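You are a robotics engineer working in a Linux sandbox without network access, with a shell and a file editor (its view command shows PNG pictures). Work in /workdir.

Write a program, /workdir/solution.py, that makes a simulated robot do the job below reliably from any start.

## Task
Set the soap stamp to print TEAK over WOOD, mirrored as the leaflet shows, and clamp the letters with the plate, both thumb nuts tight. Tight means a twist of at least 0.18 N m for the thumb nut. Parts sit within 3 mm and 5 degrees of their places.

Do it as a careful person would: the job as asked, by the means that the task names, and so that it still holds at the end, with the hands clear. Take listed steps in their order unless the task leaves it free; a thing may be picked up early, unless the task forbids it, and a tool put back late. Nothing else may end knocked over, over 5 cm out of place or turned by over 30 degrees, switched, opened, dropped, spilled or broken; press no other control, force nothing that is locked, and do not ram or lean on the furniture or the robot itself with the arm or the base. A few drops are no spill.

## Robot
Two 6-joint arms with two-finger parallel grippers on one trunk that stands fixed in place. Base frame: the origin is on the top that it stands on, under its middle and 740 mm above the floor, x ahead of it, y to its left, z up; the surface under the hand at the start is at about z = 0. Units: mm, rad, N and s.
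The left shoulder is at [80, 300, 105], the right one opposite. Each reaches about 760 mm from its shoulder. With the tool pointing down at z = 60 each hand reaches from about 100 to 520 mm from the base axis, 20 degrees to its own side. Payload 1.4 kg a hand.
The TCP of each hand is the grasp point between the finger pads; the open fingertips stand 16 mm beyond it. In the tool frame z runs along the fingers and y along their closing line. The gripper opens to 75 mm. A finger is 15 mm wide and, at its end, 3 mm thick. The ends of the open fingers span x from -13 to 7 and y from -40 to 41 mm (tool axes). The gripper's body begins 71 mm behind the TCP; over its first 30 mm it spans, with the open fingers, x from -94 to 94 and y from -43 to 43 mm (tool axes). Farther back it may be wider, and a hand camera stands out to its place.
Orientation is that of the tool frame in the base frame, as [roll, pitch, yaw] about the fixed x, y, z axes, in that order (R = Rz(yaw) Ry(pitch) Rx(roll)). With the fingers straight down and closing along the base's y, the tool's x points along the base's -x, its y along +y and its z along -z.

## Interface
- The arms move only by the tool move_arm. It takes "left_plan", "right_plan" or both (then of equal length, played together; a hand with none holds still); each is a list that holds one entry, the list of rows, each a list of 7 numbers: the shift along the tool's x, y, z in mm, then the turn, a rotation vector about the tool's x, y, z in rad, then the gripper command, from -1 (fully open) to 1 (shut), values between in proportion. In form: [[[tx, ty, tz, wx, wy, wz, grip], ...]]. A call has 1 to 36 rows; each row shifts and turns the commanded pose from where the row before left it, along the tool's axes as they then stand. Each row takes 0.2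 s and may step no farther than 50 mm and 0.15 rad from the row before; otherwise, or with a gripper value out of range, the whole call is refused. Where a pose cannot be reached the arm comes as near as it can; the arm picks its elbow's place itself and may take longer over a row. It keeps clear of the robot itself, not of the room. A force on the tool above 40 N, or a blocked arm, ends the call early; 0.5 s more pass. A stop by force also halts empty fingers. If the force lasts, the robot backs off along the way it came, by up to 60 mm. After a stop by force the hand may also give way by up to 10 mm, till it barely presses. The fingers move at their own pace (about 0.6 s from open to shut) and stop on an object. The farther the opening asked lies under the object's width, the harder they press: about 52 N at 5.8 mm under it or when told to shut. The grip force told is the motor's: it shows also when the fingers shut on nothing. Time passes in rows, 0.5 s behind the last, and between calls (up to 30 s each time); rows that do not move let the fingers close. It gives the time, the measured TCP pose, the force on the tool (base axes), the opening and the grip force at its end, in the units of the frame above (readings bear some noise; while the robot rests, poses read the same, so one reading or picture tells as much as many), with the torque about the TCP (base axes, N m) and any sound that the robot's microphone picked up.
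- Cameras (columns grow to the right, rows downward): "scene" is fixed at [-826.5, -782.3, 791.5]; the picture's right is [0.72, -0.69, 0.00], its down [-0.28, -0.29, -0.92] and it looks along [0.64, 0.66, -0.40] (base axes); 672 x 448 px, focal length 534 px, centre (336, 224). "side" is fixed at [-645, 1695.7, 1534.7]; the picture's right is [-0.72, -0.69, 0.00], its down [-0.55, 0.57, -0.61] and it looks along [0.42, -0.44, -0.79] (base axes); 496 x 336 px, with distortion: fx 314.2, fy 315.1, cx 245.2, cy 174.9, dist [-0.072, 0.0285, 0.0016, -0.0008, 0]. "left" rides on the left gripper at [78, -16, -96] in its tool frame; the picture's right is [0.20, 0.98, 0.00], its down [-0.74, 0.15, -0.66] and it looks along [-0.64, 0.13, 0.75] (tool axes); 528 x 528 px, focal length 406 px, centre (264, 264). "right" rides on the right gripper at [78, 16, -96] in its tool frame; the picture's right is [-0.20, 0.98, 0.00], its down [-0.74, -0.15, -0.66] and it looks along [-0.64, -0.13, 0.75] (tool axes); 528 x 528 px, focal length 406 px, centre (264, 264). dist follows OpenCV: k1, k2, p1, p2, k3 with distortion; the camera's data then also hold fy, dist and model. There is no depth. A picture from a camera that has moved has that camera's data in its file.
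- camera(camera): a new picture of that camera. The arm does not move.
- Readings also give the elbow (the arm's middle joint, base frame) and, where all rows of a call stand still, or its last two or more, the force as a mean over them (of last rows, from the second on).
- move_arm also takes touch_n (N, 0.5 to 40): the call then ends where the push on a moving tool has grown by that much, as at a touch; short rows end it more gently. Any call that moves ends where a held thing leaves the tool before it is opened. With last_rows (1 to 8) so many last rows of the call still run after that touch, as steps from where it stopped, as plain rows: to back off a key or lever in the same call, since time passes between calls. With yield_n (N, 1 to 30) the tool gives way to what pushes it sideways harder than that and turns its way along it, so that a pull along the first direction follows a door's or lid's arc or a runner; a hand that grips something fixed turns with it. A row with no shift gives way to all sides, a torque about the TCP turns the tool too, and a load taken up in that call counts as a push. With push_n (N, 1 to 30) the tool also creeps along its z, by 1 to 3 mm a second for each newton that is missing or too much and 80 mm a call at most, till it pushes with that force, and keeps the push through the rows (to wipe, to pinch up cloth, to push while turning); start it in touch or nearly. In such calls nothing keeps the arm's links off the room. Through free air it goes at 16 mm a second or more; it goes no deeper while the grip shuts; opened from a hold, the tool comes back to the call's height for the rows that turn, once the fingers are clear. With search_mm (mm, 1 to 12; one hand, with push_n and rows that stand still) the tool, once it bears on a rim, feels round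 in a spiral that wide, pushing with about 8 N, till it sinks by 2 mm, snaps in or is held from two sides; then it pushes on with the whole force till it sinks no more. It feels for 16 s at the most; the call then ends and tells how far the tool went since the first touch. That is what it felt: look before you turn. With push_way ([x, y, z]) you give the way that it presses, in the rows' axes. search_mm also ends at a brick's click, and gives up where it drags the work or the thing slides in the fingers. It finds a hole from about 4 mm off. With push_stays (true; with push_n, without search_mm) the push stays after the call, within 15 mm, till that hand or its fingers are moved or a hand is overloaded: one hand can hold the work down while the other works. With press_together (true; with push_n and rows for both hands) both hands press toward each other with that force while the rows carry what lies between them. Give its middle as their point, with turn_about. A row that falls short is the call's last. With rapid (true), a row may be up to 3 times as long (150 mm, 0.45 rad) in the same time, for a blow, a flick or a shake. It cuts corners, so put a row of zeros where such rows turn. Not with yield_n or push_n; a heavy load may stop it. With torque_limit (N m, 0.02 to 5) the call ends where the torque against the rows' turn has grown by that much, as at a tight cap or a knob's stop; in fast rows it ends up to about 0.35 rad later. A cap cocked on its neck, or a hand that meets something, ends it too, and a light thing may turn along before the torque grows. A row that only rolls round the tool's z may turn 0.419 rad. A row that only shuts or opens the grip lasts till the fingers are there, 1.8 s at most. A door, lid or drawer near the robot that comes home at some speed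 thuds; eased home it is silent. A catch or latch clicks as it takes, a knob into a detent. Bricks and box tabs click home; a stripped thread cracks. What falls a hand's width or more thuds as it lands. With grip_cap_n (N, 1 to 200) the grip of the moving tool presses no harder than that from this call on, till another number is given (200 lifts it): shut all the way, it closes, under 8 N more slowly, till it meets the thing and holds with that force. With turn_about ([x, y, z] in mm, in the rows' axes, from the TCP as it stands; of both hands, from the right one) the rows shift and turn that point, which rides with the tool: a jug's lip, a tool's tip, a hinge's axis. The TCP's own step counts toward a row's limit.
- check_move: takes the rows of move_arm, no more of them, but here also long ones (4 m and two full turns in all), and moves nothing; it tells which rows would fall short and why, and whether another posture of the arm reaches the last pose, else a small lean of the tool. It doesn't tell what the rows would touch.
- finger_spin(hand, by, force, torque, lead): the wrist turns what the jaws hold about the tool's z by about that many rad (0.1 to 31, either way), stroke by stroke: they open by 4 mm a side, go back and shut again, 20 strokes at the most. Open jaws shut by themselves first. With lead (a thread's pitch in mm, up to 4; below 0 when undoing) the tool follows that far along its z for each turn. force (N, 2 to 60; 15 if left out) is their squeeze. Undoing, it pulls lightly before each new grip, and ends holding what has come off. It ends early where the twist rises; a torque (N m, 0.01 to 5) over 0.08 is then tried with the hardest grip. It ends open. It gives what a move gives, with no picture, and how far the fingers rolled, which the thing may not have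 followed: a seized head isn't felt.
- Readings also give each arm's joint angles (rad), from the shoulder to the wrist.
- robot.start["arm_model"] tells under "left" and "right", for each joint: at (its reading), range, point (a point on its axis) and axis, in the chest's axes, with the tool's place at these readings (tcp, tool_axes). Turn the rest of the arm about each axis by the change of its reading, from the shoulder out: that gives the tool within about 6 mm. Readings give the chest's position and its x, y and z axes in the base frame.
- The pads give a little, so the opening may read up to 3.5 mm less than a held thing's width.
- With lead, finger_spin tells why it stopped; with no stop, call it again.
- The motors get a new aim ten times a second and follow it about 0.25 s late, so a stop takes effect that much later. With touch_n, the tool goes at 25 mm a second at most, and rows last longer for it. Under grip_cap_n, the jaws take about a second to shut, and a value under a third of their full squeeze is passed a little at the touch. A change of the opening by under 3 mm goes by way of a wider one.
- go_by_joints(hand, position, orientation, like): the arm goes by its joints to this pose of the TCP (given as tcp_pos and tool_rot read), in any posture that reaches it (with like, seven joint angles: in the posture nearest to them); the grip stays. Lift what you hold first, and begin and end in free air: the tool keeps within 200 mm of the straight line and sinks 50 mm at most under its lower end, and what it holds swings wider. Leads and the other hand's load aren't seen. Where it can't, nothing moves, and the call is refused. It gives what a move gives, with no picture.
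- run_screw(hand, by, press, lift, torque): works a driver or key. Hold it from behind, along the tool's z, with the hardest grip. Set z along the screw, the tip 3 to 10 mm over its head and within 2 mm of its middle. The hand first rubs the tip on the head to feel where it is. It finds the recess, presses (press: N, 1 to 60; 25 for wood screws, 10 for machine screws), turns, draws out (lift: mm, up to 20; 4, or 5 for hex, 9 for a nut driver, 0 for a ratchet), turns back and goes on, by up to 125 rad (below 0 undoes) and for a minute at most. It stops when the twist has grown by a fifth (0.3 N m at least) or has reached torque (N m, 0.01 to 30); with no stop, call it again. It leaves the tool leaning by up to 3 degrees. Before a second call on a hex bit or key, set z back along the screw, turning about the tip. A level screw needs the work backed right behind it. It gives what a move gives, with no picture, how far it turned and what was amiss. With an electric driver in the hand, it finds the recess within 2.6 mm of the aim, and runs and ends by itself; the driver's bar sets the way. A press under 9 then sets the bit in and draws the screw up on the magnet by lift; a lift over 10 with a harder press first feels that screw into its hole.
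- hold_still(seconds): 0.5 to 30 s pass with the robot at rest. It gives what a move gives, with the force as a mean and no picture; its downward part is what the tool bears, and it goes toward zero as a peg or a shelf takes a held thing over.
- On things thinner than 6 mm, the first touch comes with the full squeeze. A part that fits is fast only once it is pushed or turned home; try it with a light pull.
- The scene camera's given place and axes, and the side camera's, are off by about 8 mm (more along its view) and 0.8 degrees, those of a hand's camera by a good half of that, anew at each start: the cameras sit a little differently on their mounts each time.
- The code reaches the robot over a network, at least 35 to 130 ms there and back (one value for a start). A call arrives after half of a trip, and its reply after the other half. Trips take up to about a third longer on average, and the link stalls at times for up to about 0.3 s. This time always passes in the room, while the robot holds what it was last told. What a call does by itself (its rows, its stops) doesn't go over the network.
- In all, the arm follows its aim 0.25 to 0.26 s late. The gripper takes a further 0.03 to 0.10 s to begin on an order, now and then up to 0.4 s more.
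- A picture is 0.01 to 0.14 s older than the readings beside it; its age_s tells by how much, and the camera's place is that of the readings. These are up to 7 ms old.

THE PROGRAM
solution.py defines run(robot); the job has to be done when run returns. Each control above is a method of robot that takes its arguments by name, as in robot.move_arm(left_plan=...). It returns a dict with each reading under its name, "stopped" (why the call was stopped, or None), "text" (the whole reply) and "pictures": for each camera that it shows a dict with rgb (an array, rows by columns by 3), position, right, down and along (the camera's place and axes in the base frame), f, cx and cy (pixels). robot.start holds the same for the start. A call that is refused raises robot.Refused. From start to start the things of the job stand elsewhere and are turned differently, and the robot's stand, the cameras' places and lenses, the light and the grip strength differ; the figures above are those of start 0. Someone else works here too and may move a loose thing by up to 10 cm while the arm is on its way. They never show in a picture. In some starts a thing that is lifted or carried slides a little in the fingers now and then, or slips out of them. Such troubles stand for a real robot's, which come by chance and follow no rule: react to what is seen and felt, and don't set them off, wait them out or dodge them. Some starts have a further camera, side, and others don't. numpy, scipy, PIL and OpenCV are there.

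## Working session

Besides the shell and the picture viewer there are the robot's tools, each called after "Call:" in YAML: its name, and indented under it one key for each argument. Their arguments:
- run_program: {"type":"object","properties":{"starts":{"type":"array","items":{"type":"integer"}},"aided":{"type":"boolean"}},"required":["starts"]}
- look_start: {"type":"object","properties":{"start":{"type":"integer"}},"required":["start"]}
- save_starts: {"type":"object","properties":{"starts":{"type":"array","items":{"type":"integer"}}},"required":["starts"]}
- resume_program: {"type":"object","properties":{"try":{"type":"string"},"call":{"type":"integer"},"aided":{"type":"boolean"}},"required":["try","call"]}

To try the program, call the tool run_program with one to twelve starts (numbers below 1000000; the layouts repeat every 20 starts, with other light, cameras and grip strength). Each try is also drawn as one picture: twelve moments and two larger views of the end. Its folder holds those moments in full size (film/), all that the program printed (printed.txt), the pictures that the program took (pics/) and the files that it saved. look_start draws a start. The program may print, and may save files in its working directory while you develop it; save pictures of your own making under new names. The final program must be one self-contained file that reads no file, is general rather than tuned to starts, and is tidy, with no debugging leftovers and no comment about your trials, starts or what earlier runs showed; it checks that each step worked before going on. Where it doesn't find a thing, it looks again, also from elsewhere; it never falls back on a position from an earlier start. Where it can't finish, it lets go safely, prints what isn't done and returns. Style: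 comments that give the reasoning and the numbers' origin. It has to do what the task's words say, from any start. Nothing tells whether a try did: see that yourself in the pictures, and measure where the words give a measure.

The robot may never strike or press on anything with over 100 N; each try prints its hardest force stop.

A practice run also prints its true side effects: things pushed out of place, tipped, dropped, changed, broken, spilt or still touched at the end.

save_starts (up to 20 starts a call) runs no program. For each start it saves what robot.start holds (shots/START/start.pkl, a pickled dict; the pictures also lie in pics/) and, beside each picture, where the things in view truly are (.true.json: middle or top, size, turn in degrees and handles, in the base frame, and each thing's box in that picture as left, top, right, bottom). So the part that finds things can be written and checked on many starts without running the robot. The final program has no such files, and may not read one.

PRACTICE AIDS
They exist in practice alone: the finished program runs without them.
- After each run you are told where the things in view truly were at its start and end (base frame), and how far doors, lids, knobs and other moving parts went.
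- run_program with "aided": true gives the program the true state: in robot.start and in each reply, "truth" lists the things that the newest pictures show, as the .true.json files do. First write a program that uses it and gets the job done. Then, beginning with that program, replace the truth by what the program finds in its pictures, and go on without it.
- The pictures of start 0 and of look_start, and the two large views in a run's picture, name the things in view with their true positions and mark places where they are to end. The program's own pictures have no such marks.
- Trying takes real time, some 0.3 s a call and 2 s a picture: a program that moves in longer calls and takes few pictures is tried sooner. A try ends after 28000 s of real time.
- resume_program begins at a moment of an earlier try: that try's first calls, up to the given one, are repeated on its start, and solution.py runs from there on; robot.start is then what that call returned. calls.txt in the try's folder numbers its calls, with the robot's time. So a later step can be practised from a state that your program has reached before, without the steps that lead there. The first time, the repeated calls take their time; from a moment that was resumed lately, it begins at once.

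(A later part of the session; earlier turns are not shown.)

```bash
cd /workdir; cut -c1-170 runs/008_start4/log.txt | sed 's/  */ /g'
```

```text
[c4 p0 t10] zero aim [ 0. -0. -0.] err [ 0.4 -0.6 -0.2] [-0.02 -0.09 0.02] dq [ 0.05 0.11 -0.1 -0.12 0.1 0.07]
[c5 p0 t10] zero aim [ 0. -0. -0.] err [ 0.4 -0.5 -0.2] [-0.02 -0.09 0.02] dq [ 0.05 0.11 -0.1 -0.12 0.1 0.07]
[c6 p0 t11] zero aim [ 0. -0. -0.] err [ 0.4 -0.5 -0.2] [-0.02 -0.09 0.02] dq [ 0.05 0.11 -0.1 -0.12 0.1 0.07]
[c7 p0 t12] zero aim [ 0. -0. -0.] err [ 0.4 -0.5 -0.2] [-0.02 -0.09 0.02] dq [ 0.05 0.11 -0.1 -0.12 0.1 0.07]
[c8 p0 t14] hold aim [ 0. -0. -0.] err [ 0.4 -0.5 -0.2] [-0.02 -0.09 0.02] dq [ 0.05 0.06 -0.1 -0.12 0.1 0.07]
[c9 p0 t15] hold aim [ 0. -0. -0.] err [ 0.4 -0.5 -0.2] [-0.02 -0.09 0.02] dq [ 0.05 0.06 -0.1 -0.12 0.1 0.07]
[c10 p1 t15] cam aim [ 0. -0. -0.] err [ 0.64 -0.16 -0.45] [ 0.05 -0.02 -0.05] dq [ 0.05 0.06 -0.1 -0.12 0.1 0.07]
[c11 p1 t16] step aim [ 0.7 -0. -0. ] err [ 0.7 -0.7 1. ] [-0.08 -0.2 0.16] dq [-0.02 -0.04 -0.16 -0.02 0.11 0.12]
[c12 p1 t17] step aim [ 1.4 -0. -0. ] err [ 0.1 -0.7 1. ] [-0.08 -0.2 0.16] dq [ 0.04 -0.18 0.06 -0.1 0.11 0.17]
[c13 p1 t18] step aim [ 2.1 -0. -0. ] err [-0.6 -0.7 1. ] [-0.08 -0.2 0.16] dq [ 0.09 -0.33 0.28 -0.18 0.12 0.23]
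[c14 p1 t19] step aim [ 2.8 -0. -0. ] err [-0.3 -0.5 0.3] [-0.08 -0.2 0.16] dq [ 0.08 -0.25 0.33 -0.26 0.12 0.22]
[c15 p1 t20] step aim [ 2.1 -0. -0. ] err [-0.5 -0.6 0. ] [-0.02 -0.09 0.14] dq [ 0.09 -0.22 0.28 -0.18 0.12 0.17]
[c16 p1 t21] step aim [ 1.4 -0. -0. ] err [-1.2 0.5 -0.2] [ 0.09 -0.03 0.13] dq [ 0.04 -0.24 0.46 -0.22 0.11 0.12]
[c17 p1 t22] step aim [ 0.7 -0. -0. ] err [-1.2 0.6 -1.2] [ 0.09 -0.03 0.13] dq [-0.02 -0.21 0.52 -0.31 0.11 0.06]
[c18 p1 t24] step aim [ 0. -0. -0.] err [-1.1 0.9 -0.8] [ 0.09 -0.03 0.02] dq [ 0.05 -0.29 0.53 -0.23 0.1 0.01]
[c19 p1 t24] step aim [ 0. 0.7 -0. ] err [-1. 1.5 -1.6] [0.09 0.09 0.23] dq [-0.04 -0.26 0.81 -0.43 0.11 0.1 ]
[c20 p1 t26] step aim [ 0. 1.4 -0. ] err [-0.5 1.2 -1.5] [ 0.09 -0.02 0.24] dq [-0.07 -0.17 0.56 -0.4 0.12 0.07]
[c21 p1 t26] step aim [ 0. 2.1 -0. ] err [-0.5 0.5 -1.4] [ 0.09 -0.02 0.24] dq [ 0.02 -0.09 0.43 -0.37 0.12 0.15]
[c22 p1 t28] step aim [ 0. 2.8 -0. ] err [-0.1 0.3 -0.5] [-0.02 -0.09 0.2 ] dq [-0.01 -0.11 0.31 -0.22 0.02 0.13]
[c23 p1 t29] step aim [ 0. 2.1 -0. ] err [-0. 0.6 -0.6] [-0.02 -0.09 0.14] dq [-0.1 -0.2 0.43 -0.25 0.12 0.04]
[c24 p1 t30] step aim [ 0. 1.4 -0. ] err [-0.6 0.5 -0.5] [-0.02 -0.09 0.02] dq [ 0.04 -0.29 0.45 -0.4 0.12 -0.05]
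[c25 p1 t31] step aim [ 0. 0.7 -0. ] err [ 0.5 -0.2 -0.2] [-0.08 -0.2 -0.07] dq [ 0.02 -0.2 0.29 -0.31 0.11 -0.02]
[c26 p1 t32] step aim [ 0. -0. -0.] err [-0.2 -0.2 -0.9] [ 0.04 -0.09 -0.09] dq [ 0.05 -0.17 0.53 -0.52 0.1 0.01]
[c27 p1 t33] step aim [ 0. -0. 0.7] err [ 0.9 -0.7 -0.3] [-0.08 -0.32 -0.06] dq [ 0.05 -0.06 0.18 -0.5 0.1 0.01]
[c28 p1 t34] step aim [ 0. -0. 1.4] err [ 0.3 -0.4 -1. ] [ 0.04 -0.2 -0.07] dq [ 0.05 -0.06 0.34 -0.44 0.1 0.01]
[c29 p1 t35] step aim [ 0. -0. 2.1] err [ 0.6 -0.5 -0.1] [-0.08 -0.2 -0.07] dq [ 0.05 -0.06 0.1 -0.31 0.1 0.01]
[c30 p1 t36] step aim [ 0. -0. 2.8] err [ 0.3 -1.2 -0.1] [-0.08 -0.32 -0.06] dq [ 0.16 -0.06 0.09 -0.35 0.1 0.07]
[c31 p1 t37] step aim [ 0. -0. 2.1] err [-0.3 -0.8 -0.6] [ 0.04 -0.09 -0.09] dq [ 0.16 -0.06 0.21 -0.19 0.1 0.07]
[c32 p1 t38] step aim [ 0. -0. 1.4] err [-0.1 0.2 0.1] [ 0.04 -0.09 0.08] dq [ 0.05 -0.06 0.17 -0.03 0.1 0.07]
[c33 p1 t39] step aim [ 0. -0. 0.7] err [-0.1 0.3 0.8] [ 0.04 -0.09 0.08] dq [ 0.05 -0.06 0.01 0.13 0.1 0.07]
[c34 p1 t40] step aim [ 0. -0. -0.] err [-0.3 -0.1 0.7] [ 0.04 -0.09 0.02] dq [ 0.05 -0.06 -0.1 0.06 0.1 0.07]
[c35 p2 t40] cam aim [ 0. -0. -0.] err [-0.16 0.09 0.7 ] [ 0.03 -0.04 -0.07] dq [ 0.05 0.06 -0.1 -0.12 0.1 0.07]
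[c36 p2 t41] up aim [ 0. -0. 10.] err [ 0.6 -1. -1.1] [-0.08 -0.32 0.06] dq [ 0.05 -0.11 0.37 -0.64 0.1 0.07]
[c37 p2 t43] down aim [ 0. -0. -0.] err [-0.1 -0.1 -0.4] [-0.02 0.03 0.06] dq [ 0.05 -0.06 0.13 -0.12 0.1 0.07]
[c38 p2 t44] up aim [ 0. -0. 10.] err [ 0.4 -0.5 -0.6] [-0.08 -0.2 0.04] dq [ 0.05 0. 0.19 -0.35 0.1 0.07]
[c39 p2 t46] down aim [ 0. -0. -0.] err [0.4 0.5 0.3] [-0.02 -0.09 0.14] dq [-0.07 -0.06 0.13 -0.12 0.1 0.01]
[c40 p2 t47] up aim [ 0. -0. 10.] err [ 0.8 1. -0.2] [-0.02 -0.2 0.15] dq [-0.13 -0.11 0.31 -0.24 -0.01 -0.1 ]
[c41 p2 t48] down aim [ 0. -0. -0.] err [-0. 0.7 0.7] [-0.02 -0.09 0.02] dq [-0.07 -0.17 0.13 -0.06 0.1 0.01]
[c42 p2 t50] up aim [ 0. -0. 10.] err [-0.1 0.9 -2.4] [-0.02 -0.09 0.14] dq [-0.13 -0.23 0.88 -0.75 0.1 0.01]
[c43 p2 t51] down aim [ 0. -0. -0.] err [-0.8 0.5 -0.3] [-0.02 -0.02 0.01] dq [ 0.05 -0.17 0.3 -0.12 0.1 0.01]
[c44 p2 t52] up aim [ 0. -0. 10.] err [0.4 0.3 0.2] [-0.08 -0.2 0.04] dq [-0.07 -0.23 0.31 -0.24 0.1 0.01]
[c45 p2 t54] down aim [ 0. -0. -0.] err [-0.8 0.9 0.5] [0.09 0.03 0.01] dq [-0.07 -0.29 0.25 0.06 0.1 0.01]
[c46 p2 t55] up aim [ 0. -0. 10.] err [-0.2 1.1 -0.8] [-0.02 -0.09 0.02] dq [-0.07 -0.34 0.6 -0.35 0.1 0.01]
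[c47 p2 t59] downslow aim [ 0. -0. -0.] err [-0.6 1.2 -2.4] [0.09 0.03 0.12] dq [-0.07 -0.17 0.82 -0.52 0.1 0.01]
[c48 p2 t60] up aim [ 0. -0. 10.] err [ 0.2 0.5 -2.5] [-0.02 -0.2 0.04] dq [-0.07 -0.23 0.77 -0.81 0.1 0.01]
[c49 p2 t64] downslow aim [ 0. -0. -0.] err [-0.2 0.7 -0.3] [-0.02 -0.09 0.02] dq [-0.07 -0.17 0.42 -0.23 0.1 0.01]
[c50 p2 t65] up aim [ 0. -0. 10.] err [ 0.3 0.4 -0.7] [-0.08 -0.2 0.04] dq [-0.07 -0.23 0.48 -0.41 0.1 0.01]
[c51 p2 t69] downslow aim [ 0. -0. -0.] err [-1.2 1. -3. ] [0.09 0.02 0.01] dq [-0.07 -0.35 1.22 -0.86 0.1 0.01]
[c52 p2 t70] side aim [ 8. -0. -0.] err [ 0.3 1.5 -2.5] [ 0.04 -0.2 0.15] dq [-0.16 -0.29 0.98 -0.87 0.03 -0.02]
[c53 p2 t72] back aim [ 0. -0. -0.] err [-0.4 0.6 -1.9] [ 0.09 0.02 -0.11] dq [-0.07 -0.06 0.65 -0.46 0.1 -0.1 ]
[c54 p2 t73] side aim [ 8. -0. -0.] err [ 0.1 -0.1 -1.6] [-0.14 -0.26 0.16] dq [ 0.07 -0.29 0.81 -0.76 0.03 0.09]
[c55 p2 t74] back aim [ 0. -0. -0.] err [-0.1 1.9 -2.8] [ 0.04 -0.09 -0.09] dq [-0.13 -0.35 1.11 -0.86 0.1 -0.22]
[c56 p2 t76] side aim [ 8. -0. -0.] err [ 0.1 0.8 -1. ] [ 0.04 -0.2 0.1 ] dq [-0.05 -0.29 0.7 -0.64 0.03 0.09]
[c57 p2 t77] back aim [-0. -0. -0.] err [ 0. 0.6 -2. ] [ 0.09 0.03 -0.11] dq [-0.07 -0.06 0.53 -0.46 0.1 -0.1 ]
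[c58 p2 t78] side aim [-8. -0. -0.] err [-0.1 1.9 -1.6] [-0.02 -0.09 -0.09] dq [-0.17 -0.4 0.89 -0.58 0.06 -0.32]
[c59 p2 t80] back2 aim [ 0. -0. -0.] err [ 0.3 0.5 -2.3] [-0.08 -0.32 0.17] dq [-0.07 -0.35 0.93 -1.03 0.1 0.07]
[c60 p2 t81] side aim [-8. -0. -0.] err [ 0.4 0.8 -2.8] [ 0.04 -0.02 -0.1 ] dq [-0.05 -0.11 0.77 -0.69 0.06 -0.2 ]
[c61 p2 t83] back2 aim [ 0. -0. -0.] err [-0.5 -0.2 -1.1] [-0.08 -0.32 0.11] dq [ 0.05 -0.35 0.82 -0.86 0.1 0.18]
[c62 p2 t84] side aim [-8. -0. -0.] err [ 0.2 0.8 -2. ] [0.04 0.03 0.01] dq [-0.05 -0.11 0.6 -0.46 0.06 -0.15]
[c63 p2 t86] back2 aim [ 0. -0. -0.] err [-0. -0.8 -1.5] [-0.14 -0.32 0.17] dq [ 0.16 -0.17 0.53 -0.75 0.1 0.3 ]
[c63 p2 t86] END real 102 cpu 1
```

```bash
cd /workdir && ls && wc -l src/*.py dev/*.py && cat build.sh && cat src/a_math.py src/b_shapes.py
```

```text
build.sh
dev
pics
runs
shots
solution.py
src
start0
t.py
    74 src/a_math.py
   123 src/b_shapes.py
   239 src/c_vision.py
    43 src/d_kin.py
   183 src/e_finding.py
   179 src/f_bench.py
   181 src/g_arm.py
   194 src/h_plan.py
   281 src/i_job.py
    72 src/j_steps.py
    19 dev/b1.py
    20 dev/b2.py
    15 dev/b3.py
    81 dev/base.py
    21 dev/c1.py
    28 dev/cal1.py
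    12 dev/crop.py
    16 dev/e1.py
    20 dev/e2.py
    30 dev/e3.py
    32 dev/f1.py
    55 dev/fing.py
    34 dev/fing2.py
    60 dev/fit0.py
    24 dev/h1.py
    60 dev/hook.py
    18 dev/kin0.py
    16 dev/lib.py
    11 dev/ml.py
    16 dev/mont.py
    16 dev/n1.py
    23 dev/n2.py
    17 dev/ov.py
    26 dev/prep.py
     8 dev/sag.py
     9 dev/show.py
    19 dev/t.py
    92 dev/v1.py
    22 dev/x1.py
  2389 total
#!/bin/bash
# ./build.sh dev|final
cd /workdir
if [ "$1" = final ]; then cat src/[a-z]_*.py | grep -v '#DBG' > solution.py; else cat src/[a-z]_*.py dev/hook.py $2 > solution.py; fi
python3 -c "
import time;t=time.time()
import solution;print('built',round(time.time()-t,1),'s')"
import itertools

import cv2
import numpy as np
from scipy.optimize import least_squares
from scipy.spatial import ConvexHull
from scipy.spatial.transform import Rotation

DEG = np.pi / 180
X, Y, Z = np.eye(3)


# ----------------------------------------------------------------------------------------------
# Poses: 4 x 4 matrices, in mm and rad
# ----------------------------------------------------------------------------------------------

def turn(vector):
    return cv2.Rodrigues(np.array(vector, float))[0]


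def turn_vector(matrix):
    return Rotation.from_matrix(matrix[:3, :3]).as_rotvec()


def pose(position=(0, 0, 0), rotation=np.eye(3)):
    result = np.eye(4)
    result[:3, :3], result[:3, 3] = rotation, position
    return result


def inverse(frame):
    return pose(-frame[:3, :3].T @ frame[:3, 3], frame[:3, :3].T)


def apply(frame, points):
    return np.asarray(points) @ frame[:3, :3].T + frame[:3, 3]


def nudged(frame, step):
    """The frame shifted by step[:3] and turned by step[3:], both in its own axes."""
    return frame @ pose(step[:3], turn(step[3:]))


def difference(frame, other):
    """The step that nudges frame into other."""
    between = inverse(frame) @ other
    return np.r_[between[:3, 3], turn_vector(between)]


def shifted(frame, offset):
    return pose(frame[:3, 3] + offset, frame[:3, :3])


def lying_flat(x, y, z, yaw):
    return pose((x, y, z), turn(yaw * Z))


def yaw_of(frame):
    return np.arctan2(frame[1, 0], frame[0, 0])


def unit(vector):
    return vector / np.maximum(np.linalg.norm(vector, axis=-1, keepdims=True), 1e-9)


def norm(vector):
    return float(np.linalg.norm(vector))


def weights(*spreads):
    """Information matrix of independent errors with these standard deviations."""
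    return np.diag(1 / np.square(np.array(spreads, float)))


# ----------------------------------------------------------------------------------------------
# The parts. All sizes were measured in hand-camera pictures.
# The holder's frame lies in the middle of its top face: x to the reader's right, y towards the
# leaflet. A block's frame lies in the middle of its sole, y towards the top of its letter. The
# frames of the plate and of a nut lie in the middle of the underside.
# ----------------------------------------------------------------------------------------------

BOARD_TOP, BOARD_SIZE, BOARD_Y = 9.0, (850.0, 300.0), -30.0
HOLDER_TOP, HOLDER_SIZE = 24.2, (184.0, 72.0, 15.2)
POCKET_SIZE, POCKET_DEPTH, PITCH, ROW_Y = (15.8, 20.8), 6.0, 18.0, 17.0
STUD_X, STUD_TOP = 74.0, 15.0
BODY, BODY_TOP, FOOT, FOOT_TOP, LETTER_TOP = 15.0, 32.0, 20.0, 7.0, 34.5
PLATE_SIZE, WINDOW_SIZE, HOLE = (180.0, 58.0, 5.0), (71.8, 16.6), 7.3
RESTS_X, RESTS_Y, RESTS_TOP = 54.0, -115.0, 19.0
NUT_RADIUS, NUT_HEIGHT, COLLAR_RADIUS, COLLAR_HEIGHT, BORE = 14.0, 16.0, 8.0, 5.0, 6.0
LEAFLET_Y, LEAFLET_WIDTH, LEAFLET_HEIGHT, LEAFLET_LEAN = 138.0, 420.0, 265.0, 25 * DEG

# Mirrored, each word runs from right to left, and the first word lies in the far row. This is
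# also the order of the leaflet's steps.
SLOTS = [(letter, (1.5 - place) * PITCH, row * ROW_Y)
         for word, row in (("TEAK", 1), ("WOOD", -1)) for place, letter in enumerate(word)]

OUTLINE, RIM = range(2)             # kinds of edge: convex, or round an opening


def rectangle(x, y, width, depth):
    return [(x + i * width / 2, y + j * depth / 2) for i, j in ((-1, -1), (1, -1), (1, 1), (-1, 1))]


def polygon(x, y, radius, corners):
    angles = np.arange(corners) * 2 * np.pi / corners
    return np.c_[x + radius * np.cos(angles), y + radius * np.sin(angles)]


class Shape:
    """A part made of upright prisms, with points along its edges for matching it to pictures."""

    def __init__(self, colour, prisms, openings=(), step=2.0, unseen=()):
        self.colour = colour
        self.solids = [np.array([(*corner, z) for z in (low, high) for corner in outline])
                       for outline, low, high in prisms]
        self.planes = [np.unique(ConvexHull(solid).equations.round(5), axis=0)
                       for solid in self.solids]
        self.corners = np.vstack([*self.solids, *unseen])
        self.middle = (self.corners.min(0) + self.corners.max(0)) / 2
        rows = []
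        for outline, low, high in prisms:
            rows += self._ring(outline, high, Z, OUTLINE, step) + self._ring(outline, low, -Z, OUTLINE, step)
            normals = self._normals(outline)
            for i, corner in enumerate(outline):
                rows += self._line((*corner, low), (*corner, high), normals[i - 1], normals[i], OUTLINE, step)
        for outline, z in openings:
            rows += self._ring(outline, z, Z, RIM, step)
        self.edges = np.array(rows)
        # Where one prism stands on another, the edges between them are no part of the outline.
        below = self.edges[:, :3] + 0.2 * self.edges[:, 6:9] - 0.2 * self.edges[:, 9:12]
        self.edges = self.edges[~self.contains(below) | (self.edges[:, 12] == RIM)]

    @staticmethod
    def _normals(outline):
        along = unit(np.roll(outline, -1, 0) - np.array(outline))
        return np.c_[along[:, 1], -along[:, 0], np.zeros(len(along))]

    def _ring(self, outline, z, face, kind, step):
        walls = self._normals(outline) * (-1 if kind == RIM else 1)
        return [row for i, wall in enumerate(walls) for row in self._line(
            (*outline[i], z), (*outline[(i + 1) % len(walls)], z), face, wall, kind, step)]

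    @staticmethod
    def _line(start, end, face, other_face, kind, step):
        """Rows of point, direction, the normals of both faces and kind; none right at a corner."""
        start, end = np.array(start, float), np.array(end, float)
        length = norm(end - start)
        count, spare = max(1, round(length / step)), min(0.6, 0.2 * length)
        places = spare + (np.arange(count) + 0.5) / count * (length - 2 * spare)
        return [np.r_[start + unit(end - start) * place, unit(end - start), face, other_face, kind]
                for place in places]

    def contains(self, points):
        return np.any([(points @ p[:, :3].T + p[:, 3] < 0).all(1) for p in self.planes], axis=0)

    def meets(self, eye, points, beyond=False):
        """Whether the rays from the eye enter the part before these points (or at all)."""
        hit = np.zeros(len(points), bool)
        for planes in self.planes:
            start = planes[:, :3] @ eye + planes[:, 3] + 0.05
            rate = (points - eye) @ planes[:, :3].T
            crossing = -start / np.where(np.abs(rate) < 1e-9, 1e-9, rate)
            enters = np.where(rate < 0, crossing, 0).max(1)
            leaves = np.where(rate >= 0, crossing, np.inf).min(1)
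            hit |= (enters < leaves) & (beyond | (enters < 0.997))
        return hit


def holder_shape():
    length, depth, height = HOLDER_SIZE
    shape = Shape("blue", [(rectangle(0, 0, length, depth), -height, 0)],
                  [(rectangle(x, y, *POCKET_SIZE), 0) for _, x, y in SLOTS], step=3.5)
    # Wooden stops hide the middle of each side up to 8.5 mm under the top face.
    edges = shape.edges
    behind_stop = (edges[:, 8] < -0.5) & ((np.abs(edges[:, 0]) < 54) | (np.abs(edges[:, 1]) < 23))
    edges[behind_stop, :3] += 0.5 * edges[behind_stop, 9:12] + (height - 8.5) * Z
    return shape


def plate_shape():
    length, depth, height = PLATE_SIZE
    openings = [(outline, height) for side in (-1, 1) for outline in (
        rectangle(0, side * ROW_Y, *WINDOW_SIZE), polygon(side * STUD_X, 0, HOLE / 2, 12))]
    return Shape("steel", [(rectangle(0, 0, length, depth), 0, height)], openings, step=3.0)


HOLDER = holder_shape()
PLATE = plate_shape()
# Its rounded edges make a block look 0.6 mm slimmer than it is.
BLOCK = Shape("brass", [(rectangle(0, 0, BODY - 0.6, FOOT - 0.6), 0.2, FOOT_TOP),
                        (rectangle(0, 0, BODY - 0.6, BODY - 0.6), FOOT_TOP, BODY_TOP)], step=1.6)
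# A nut is a red wheel on a steel collar, which the wheel hides from above.
NUT = Shape("red", [(polygon(0, 0, NUT_RADIUS, 12), COLLAR_HEIGHT, NUT_HEIGHT)],
            [(polygon(0, 0, BORE / 2, 12), NUT_HEIGHT)], step=2.4,
            unseen=[np.c_[polygon(0, 0, COLLAR_RADIUS, 8), np.zeros(8)]])
```

```bash
cd /workdir && cat src/c_vision.py src/d_kin.py
```

```text
# ----------------------------------------------------------------------------------------------
# Pictures
# ----------------------------------------------------------------------------------------------

# The left hand is the mirror image of the right one.
HANDED = {"left": -1, "right": 1}
MOUNT = {side: pose((78.3, 16.2 * sign, -96.2), Rotation.from_matrix(
    [[-0.2029 * sign, -0.7384, -0.6432], [0.9792, -0.1528 * sign, -0.1335 * sign],
     [0.0, -0.6569, 0.7540]]).as_matrix()) for side, sign in HANDED.items()}
FULL_OPENING = 75.0

# The outline of a finger as the hand's camera sees it, as (tool x, outwards from the pad, tool z):
# tip, outside of the tip, knee, root, and both ends of the pad's far edge. First the finger on
# the camera's side, then the other.
FINGER_OUTLINES = np.array([
    [(5.1, 0, 16), (6.5, 1.8, 13.9), (6.5, 6.6, -13.1), (6.6, 19.9, -45.1), (-15.5, 0, 14.3), (-41.9, 0, -37.6)],
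    [(5.0, 0, 16), (7.4, 1.3, 13.2), (7.5, 5.9, -13.7), (8.0, 18.7, -45.5), (-8.7, 0, 13.2), (-45.0, 0, -36.8)]])
# Cross-sections of a finger: tool z, far edge, near edge, thickness.
FINGER_SECTIONS = np.array([(16, -7, 5.5, 1.5), (13, -9.5, 7, 2.2), (-13, -28, 7, 6.6),
                            (-45, -51, 7.5, 20), (-71, -69, 7.5, 22)])


def finger_corners(opening, sign, sections):
    return np.array([(x, sign * (opening / 2 + outwards), z) for z, far, near, thick in sections
                     for x in (far, near) for outwards in (0, thick)])


class Shot:
    """One picture of a hand camera, with where that camera stood."""

    def __init__(self, picture, side, opening, white):
        self.side, self.opening = side, opening
        self.focal = picture["f"]
        self.centre = np.array([picture["cx"], picture["cy"]]) - 0.5     # pixels count from 0
        axes = np.array([picture["right"], picture["down"], picture["along"]]).T
        self.reading = pose(picture["position"], Rotation.from_matrix(axes).as_matrix())
        self.camera = self.reading              # in the base frame; calibration improves on it
        self.hand = inverse(MOUNT[side])        # the tool's frame in the camera's
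        self.raw = np.asarray(picture["rgb"])
        self.size = np.array(self.raw.shape[1::-1])
        self.balance(white)

    def balance(self, white):
        """Takes out the colour cast. The materials are told apart by hue, as shadows are deep."""
        self.rgb = cv2.GaussianBlur(self.raw * np.float32(white.mean() / white), (0, 0), 0.6)

    def channel(self, colour, rgb=None):
        red, green, blue = np.moveaxis(self.rgb if rgb is None else rgb, -1, 0)
        excess = {"blue": lambda: blue - red,
                  "red": lambda: red - np.maximum(green, blue),
                  "steel": lambda: red + blue - 2 * green,
                  # Wood is as yellow as brass, but redder.
                  "brass": lambda: np.minimum(red, green) - blue - 0.5 * np.maximum(red - green, 0)}
        return excess[colour]() / (red + green + blue + 15)

    def project(self, frame, points):
        """Pixels of points that are given in a frame, itself given in the camera's."""
        seen = apply(frame, points)
        return seen[..., :2] / np.maximum(seen[..., 2:], 1) * self.focal + self.centre

    def seen_from_here(self, frame):
        return inverse(self.camera) @ frame

    def pixel_of(self, point):
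        return self.project(inverse(self.camera), point)

    def point_at(self, pixels, height):
        """Where the rays through these pixels come down to that height."""
        flat = (np.asarray(pixels, float) - self.centre) / self.focal
        rays = np.concatenate([flat, np.ones_like(flat[..., :1])], -1) @ self.camera[:3, :3].T
        return self.camera[:3, 3] + rays * (height - self.camera[2, 3]) / np.minimum(rays[..., 2:], -1e-3)

    def paint(self, mask, frame, solids, value=1, corner=(0, 0)):
        for solid in solids:
            if apply(frame, solid)[:, 2].min() > 5:
                pixels = np.round((self.project(frame, solid) - corner) * 16).astype(np.int32)
                cv2.fillConvexPoly(mask, cv2.convexHull(pixels), value, shift=4)
        return mask

    def blank(self):
        return np.zeros(self.raw.shape[:2], np.uint8)

    def finger_mask(self):
        solids = [finger_corners(self.opening, sign, FINGER_SECTIONS[i:i + 2])
                  for sign in (-1, 1) for i in range(len(FINGER_SECTIONS) - 1)]
        return self.paint(self.blank(), self.hand, solids)

    def open_view(self, things=(), border=3):
        """Pixels that neither the hand nor these things (frame in the camera's, shape) cover."""
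        mask = self.finger_mask()
        self.paint(mask, self.hand, [np.array(list(itertools.product((-50, 9), (-70, 70), (-56, -110))), float)])
        for frame, shape in things:
            mask |= cv2.dilate(self.paint(self.blank(), frame, shape.solids), np.ones((border, border), np.uint8))
        mask[:2] = mask[-2:] = mask[:, :2] = mask[:, -2:] = 1
        return cv2.dilate(mask, np.ones((5, 5), np.uint8)) == 0

    def look_up(self, mask, pixels):
        column, row = np.clip(np.round(pixels), 0, self.size - 1).astype(int).T
        return mask[row, column]

    def across(self, pixels, normals, offsets):
        """Colours along each normal, averaged over a little of the edge."""
        along = np.c_[normals[:, 1], -normals[:, 0]]
        total = 0
        for aside in (-1.2, 0, 1.2):
            at = np.float32((pixels + aside * along)[:, None] + offsets[:, None] * normals[:, None])
            total = total + cv2.remap(self.rgb, at[..., 0], at[..., 1], cv2.INTER_LINEAR,
                                      borderMode=cv2.BORDER_REPLICATE)
        return total / 3

    def normals(self, frame, points, directions, outwards):
        pixels = self.project(frame, points)
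        along = unit(self.project(frame, points + 0.1 * directions) - pixels)
        normals = np.c_[-along[:, 1], along[:, 0]]
        leaving = ((self.project(frame, points + 0.1 * outwards) - pixels) * normals).sum(1)
        return pixels, normals * np.where(leaving < 0, -1, 1)[:, None]


def strongest(evidence, sharpness, offsets, reach):
    """For each row, the offset of the best peak of evidence, set finely by the peak of sharpness."""
    peaks = np.zeros(evidence.shape, bool)
    peaks[:, 2:-2] = (evidence[:, 2:-2] >= evidence[:, 1:-3]) & (evidence[:, 2:-2] > evidence[:, 3:-1])
    worth = np.where(peaks & (evidence > 1), np.sqrt(np.abs(evidence)), 0) * np.exp(-0.5 * (offsets / reach) ** 2)
    close = np.abs(np.arange(len(offsets)) - worth.argmax(1)[:, None]) <= 2
    best = np.clip(np.where(close, sharpness, -np.inf).argmax(1), 1, len(offsets) - 2)
    before, at, after = (sharpness[np.arange(len(best)), best + i] for i in (-1, 0, 1))
    fine = np.clip(0.25 * (before - after) / np.minimum(before - 2 * at + after, -1e-6), -0.25, 0.25)
    return offsets[best] + fine, worth.max(1) > 0


def match_edges(shot, shape, frame, view, reach, folds):
    """Finds the shape's visible edges within reach pixels of where the frame puts them."""
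    points, directions, face, other, kind = np.split(shape.edges, [3, 6, 9, 12], axis=1)
    eye = inverse(frame)[:3, 3]
    facing, other_facing = ((unit(eye - points) * normal).sum(1) for normal in (face, other))
    rim = kind[:, 0] == RIM
    outline = (facing * other_facing < 0) & (~rim | (facing > 0) & (shape.colour != "blue"))
    fold = (facing > 0.06) & (other_facing > 0.06)
    outwards = np.where(outline[:, None], face + other, other)
    if len(shape.solids) > 1:       # an outline in front of the part itself has no change of hue
        on_itself = outline & shape.meets(eye, points + 0.4 * outwards, beyond=True)
        hidden = shape.meets(eye, points)
        outline, fold = outline & ~on_itself & ~hidden, fold & ~hidden
    wanted = (outline & (folds | ~rim) | fold & folds) & shot.look_up(view, shot.project(frame, points))
    if wanted.sum() < 8:
        return None
    points, outline, rim = points[wanted], outline[wanted, None], rim[wanted, None]
    pixels, normals = shot.normals(frame, points, directions[wanted], outwards[wanted])
    offsets = np.arange(-reach - 2, reach + 2.01, 0.5)
    colours = shot.across(pixels, normals, offsets)
    hue = shot.channel(shape.colour, colours)
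    change = colours[:, 2:] - colours[:, :-2]
    brightness = colours.mean(2)[:, 1:-1] + 12
    # The wall of an opening is darker than the face round it. 1 is what stands out of the grain.
    sharpness = np.where(rim, -change.mean(2), np.linalg.norm(change, axis=2) / np.sqrt(3))
    evidence = np.where(outline & ~rim, (hue[:, :-2] - hue[:, 2:]) / 0.02, sharpness / brightness / 0.04)
    found_at, found = strongest(evidence, sharpness, offsets[1:-1], reach)
    return points[found], (pixels + normals * found_at[:, None])[found], normals[found], len(points)


class Fit:
    """A frame in the camera's frame, with how well the picture bears it out."""

    def __init__(self, frame, information, matched, expected):
        self.frame, self.information, self.matched = frame, information, matched
        self.share = matched / max(expected, 1)


def align(shot, matcher, frame, guess, trust, stages):
    """Moves the frame till its edges lie on those that the matcher finds, drawn towards the guess."""
    for reach, folds in stages:
        matches = matcher(frame, reach, folds)
        if matches is None or len(matches[0]) < 6:
            return Fit(guess, np.zeros((6, 6)), 0, 1)
        points, pixels, normals, expected = matches
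        spread = max(0.5, reach / 4)
        for _ in range(3):
            misses = ((pixels - shot.project(frame, points)) * normals).sum(1)
            seen = apply(frame, points)
            slope = np.c_[normals, -(normals * seen[:, :2]).sum(1) / seen[:, 2]] * shot.focal / seen[:, 2:]
            slope = slope @ frame[:3, :3]
            slopes = np.c_[slope, np.cross(points, slope)]
            # Neighbours on an edge err alike, so each counts for a quarter; outliers for less.
            weight = 0.25 / (spread ** 2 + misses ** 2)
            information = (slopes.T * weight) @ slopes
            frame = nudged(frame, np.linalg.solve(
                information + trust, slopes.T @ (weight * misses) + trust @ difference(frame, guess)))
    return Fit(frame, information, int((np.abs(misses) < 0.9).sum()), expected)


def fit_shape(shot, shape, guess, trust, reach, view=None, restarts=0):
    """Fits a shape from a guess that is within about reach pixels; poor fits are tried anew."""
    view = shot.open_view() if view is None else view

    def matcher(frame, within, folds):
        return match_edges(shot, shape, frame, view, within, folds)

    coarse = [(r, False) for r in (35, 25, 14, 8, 5) if r <= reach]
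    fine = [(3, True), (2, True), (2, True)]
    best = align(shot, matcher, guess, guess, trust, coarse + [(4, True)] * (reach >= 4) + fine)
    scatter = np.linalg.cholesky(np.linalg.inv(trust + weights(2, 2, 1.5, *[1.5 / np.ptp(shape.corners)] * 3)))
    dice = np.random.default_rng(0)
    for _ in range(restarts):
        if best.share > 0.85:
            break
        again = align(shot, matcher, nudged(best.frame, scatter @ dice.normal(size=6)), guess, trust,
                      [(7, True), (5, True)] + fine)
        best = again if again.matched > best.matched else best
    return best


def fit_fingers(shots):
    """The tool's frame in the camera's, from the outline of the open fingers in these shots."""
    first = shots[0]
    rows = []
    for outline, sign in zip(FINGER_OUTLINES, HANDED[first.side] * np.array([1, -1])):
        corners = (outline + (0, first.opening / 2, 0)) * (1, sign, 1)
        lines = [(0, 1, 2, Z), (1, 2, 8, Y), (2, 3, 8, Y), (4, 5, 12, -X - Y)]
        for start, end, count, outwards in lines + [(0, 4, 3, Z - Y)] * int(sign != HANDED[first.side]):
            along = corners[end] - corners[start]
            for share in (np.arange(count) + 1) / (count + 1) * (0.65 if end == 3 else 1):
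                rows.append(np.r_[corners[start] + share * along, unit(along), outwards * (1, sign, 1)])
    points, directions, outwards = np.split(np.array(rows), 3, axis=1)

    def matcher(frame, reach, _):
        # The fingers are darker than the ground, and they alone stand still from shot to shot.
        pixels, normals = first.normals(frame, points, directions, outwards)
        offsets = np.arange(-reach - 2, reach + 2.01, 0.5)
        grey = np.percentile([shot.across(pixels, normals, offsets).mean(2) for shot in shots], 70, axis=0)
        rise = grey[:, 2:] - grey[:, :-2]
        found_at, found = strongest(rise / 3, rise, offsets[1:-1], reach)
        return points[found], (pixels + normals * found_at[:, None])[found], normals[found], len(points)

    # The mount is off by about 5 mm but only 0.3 degrees an axis.
    guess = inverse(MOUNT[first.side])
    return align(first, matcher, guess, guess, weights(6, 6, 8, 0.002, 0.002, 0.002),
                 [(reach, False) for reach in (50, 35, 20, 10, 5, 3, 2)])


# ----------------------------------------------------------------------------------------------
# The arms' geometry, from robot.start["arm_model"] taken back to zero angles
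# ----------------------------------------------------------------------------------------------

BASE = {side: np.array([60.0, -300.0 * sign, 105.0]) for side, sign in HANDED.items()}
SHOULDER, UPPER_ARM, FOREARM, WRIST_DROP = 20.0, 264.0, np.array([245.0, 0, 60.0]), 74.0
WRIST_TO_TCP = np.array([44.0, 0, 166.3])
LOWEST = np.array([-2.583, -1.536, 0.035, -1.536, 0.035, -2.059])
HIGHEST = np.array([3.019, 2.059, 3.054, 1.536, 3.107, 2.059])
DOWN = np.diag([-1.0, 1.0, -1.0])       # fingers down, the camera looking along the base's x


def forward(side, joints):
    sign = HANDED[side]
    swing, shoulder, elbow, bend, lean, roll = joints
    pitch = turn((shoulder + elbow + bend - np.pi) * Y)
    wrist = (SHOULDER * X + turn(shoulder * Y) @ (UPPER_ARM * Z)
             + turn((shoulder + elbow - np.pi / 2) * Y) @ FOREARM - pitch @ (WRIST_DROP * Z))
    tool = pitch @ turn(-sign * (lean - np.pi / 2) * X) @ turn(-sign * roll * Z) @ DOWN
    return pose(BASE[side], turn(sign * swing * Z)) @ pose(wrist + tool @ WRIST_TO_TCP, tool)


def backward(side, tool):
    """Joint angles for a tool pose, or for an array of them; NaN where it is out of reach."""
    sign = HANDED[side]
    wrist = tool[..., :3, 3] - tool[..., :3, :3] @ WRIST_TO_TCP - BASE[side]
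    swing = np.arctan2(wrist[..., 1], wrist[..., 0])
    axes = tool[..., :3, :3] @ DOWN
    cos, sin = np.cos(swing)[..., None], np.sin(swing)[..., None]
    ahead, across = cos * axes[..., 0, :] + sin * axes[..., 1, :], cos * axes[..., 1, :] - sin * axes[..., 0, :]
    pitch = np.arctan2(ahead[..., 2], axes[..., 2, 2])
    lean, roll = -np.arcsin(np.clip(across[..., 2], -1, 1)), np.arctan2(across[..., 0], across[..., 1])
    out = np.hypot(wrist[..., 0], wrist[..., 1]) - SHOULDER + WRIST_DROP * np.sin(pitch)
    up = wrist[..., 2] + WRIST_DROP * np.cos(pitch)
    span, forearm = np.hypot(out, up), norm(FOREARM)
    with np.errstate(invalid="ignore"):
        shoulder = np.arctan2(out, up) - np.arccos((UPPER_ARM ** 2 + span ** 2 - forearm ** 2) / (2 * UPPER_ARM * span))
        elbow = (np.arccos((span ** 2 - UPPER_ARM ** 2 - forearm ** 2) / (2 * UPPER_ARM * forearm))
                 + np.arctan2(FOREARM[2], FOREARM[0]))
    return np.stack([sign * swing, shoulder, elbow, pitch + np.pi - shoulder - elbow,
                     np.pi / 2 - sign * lean, -sign * roll], -1)
```

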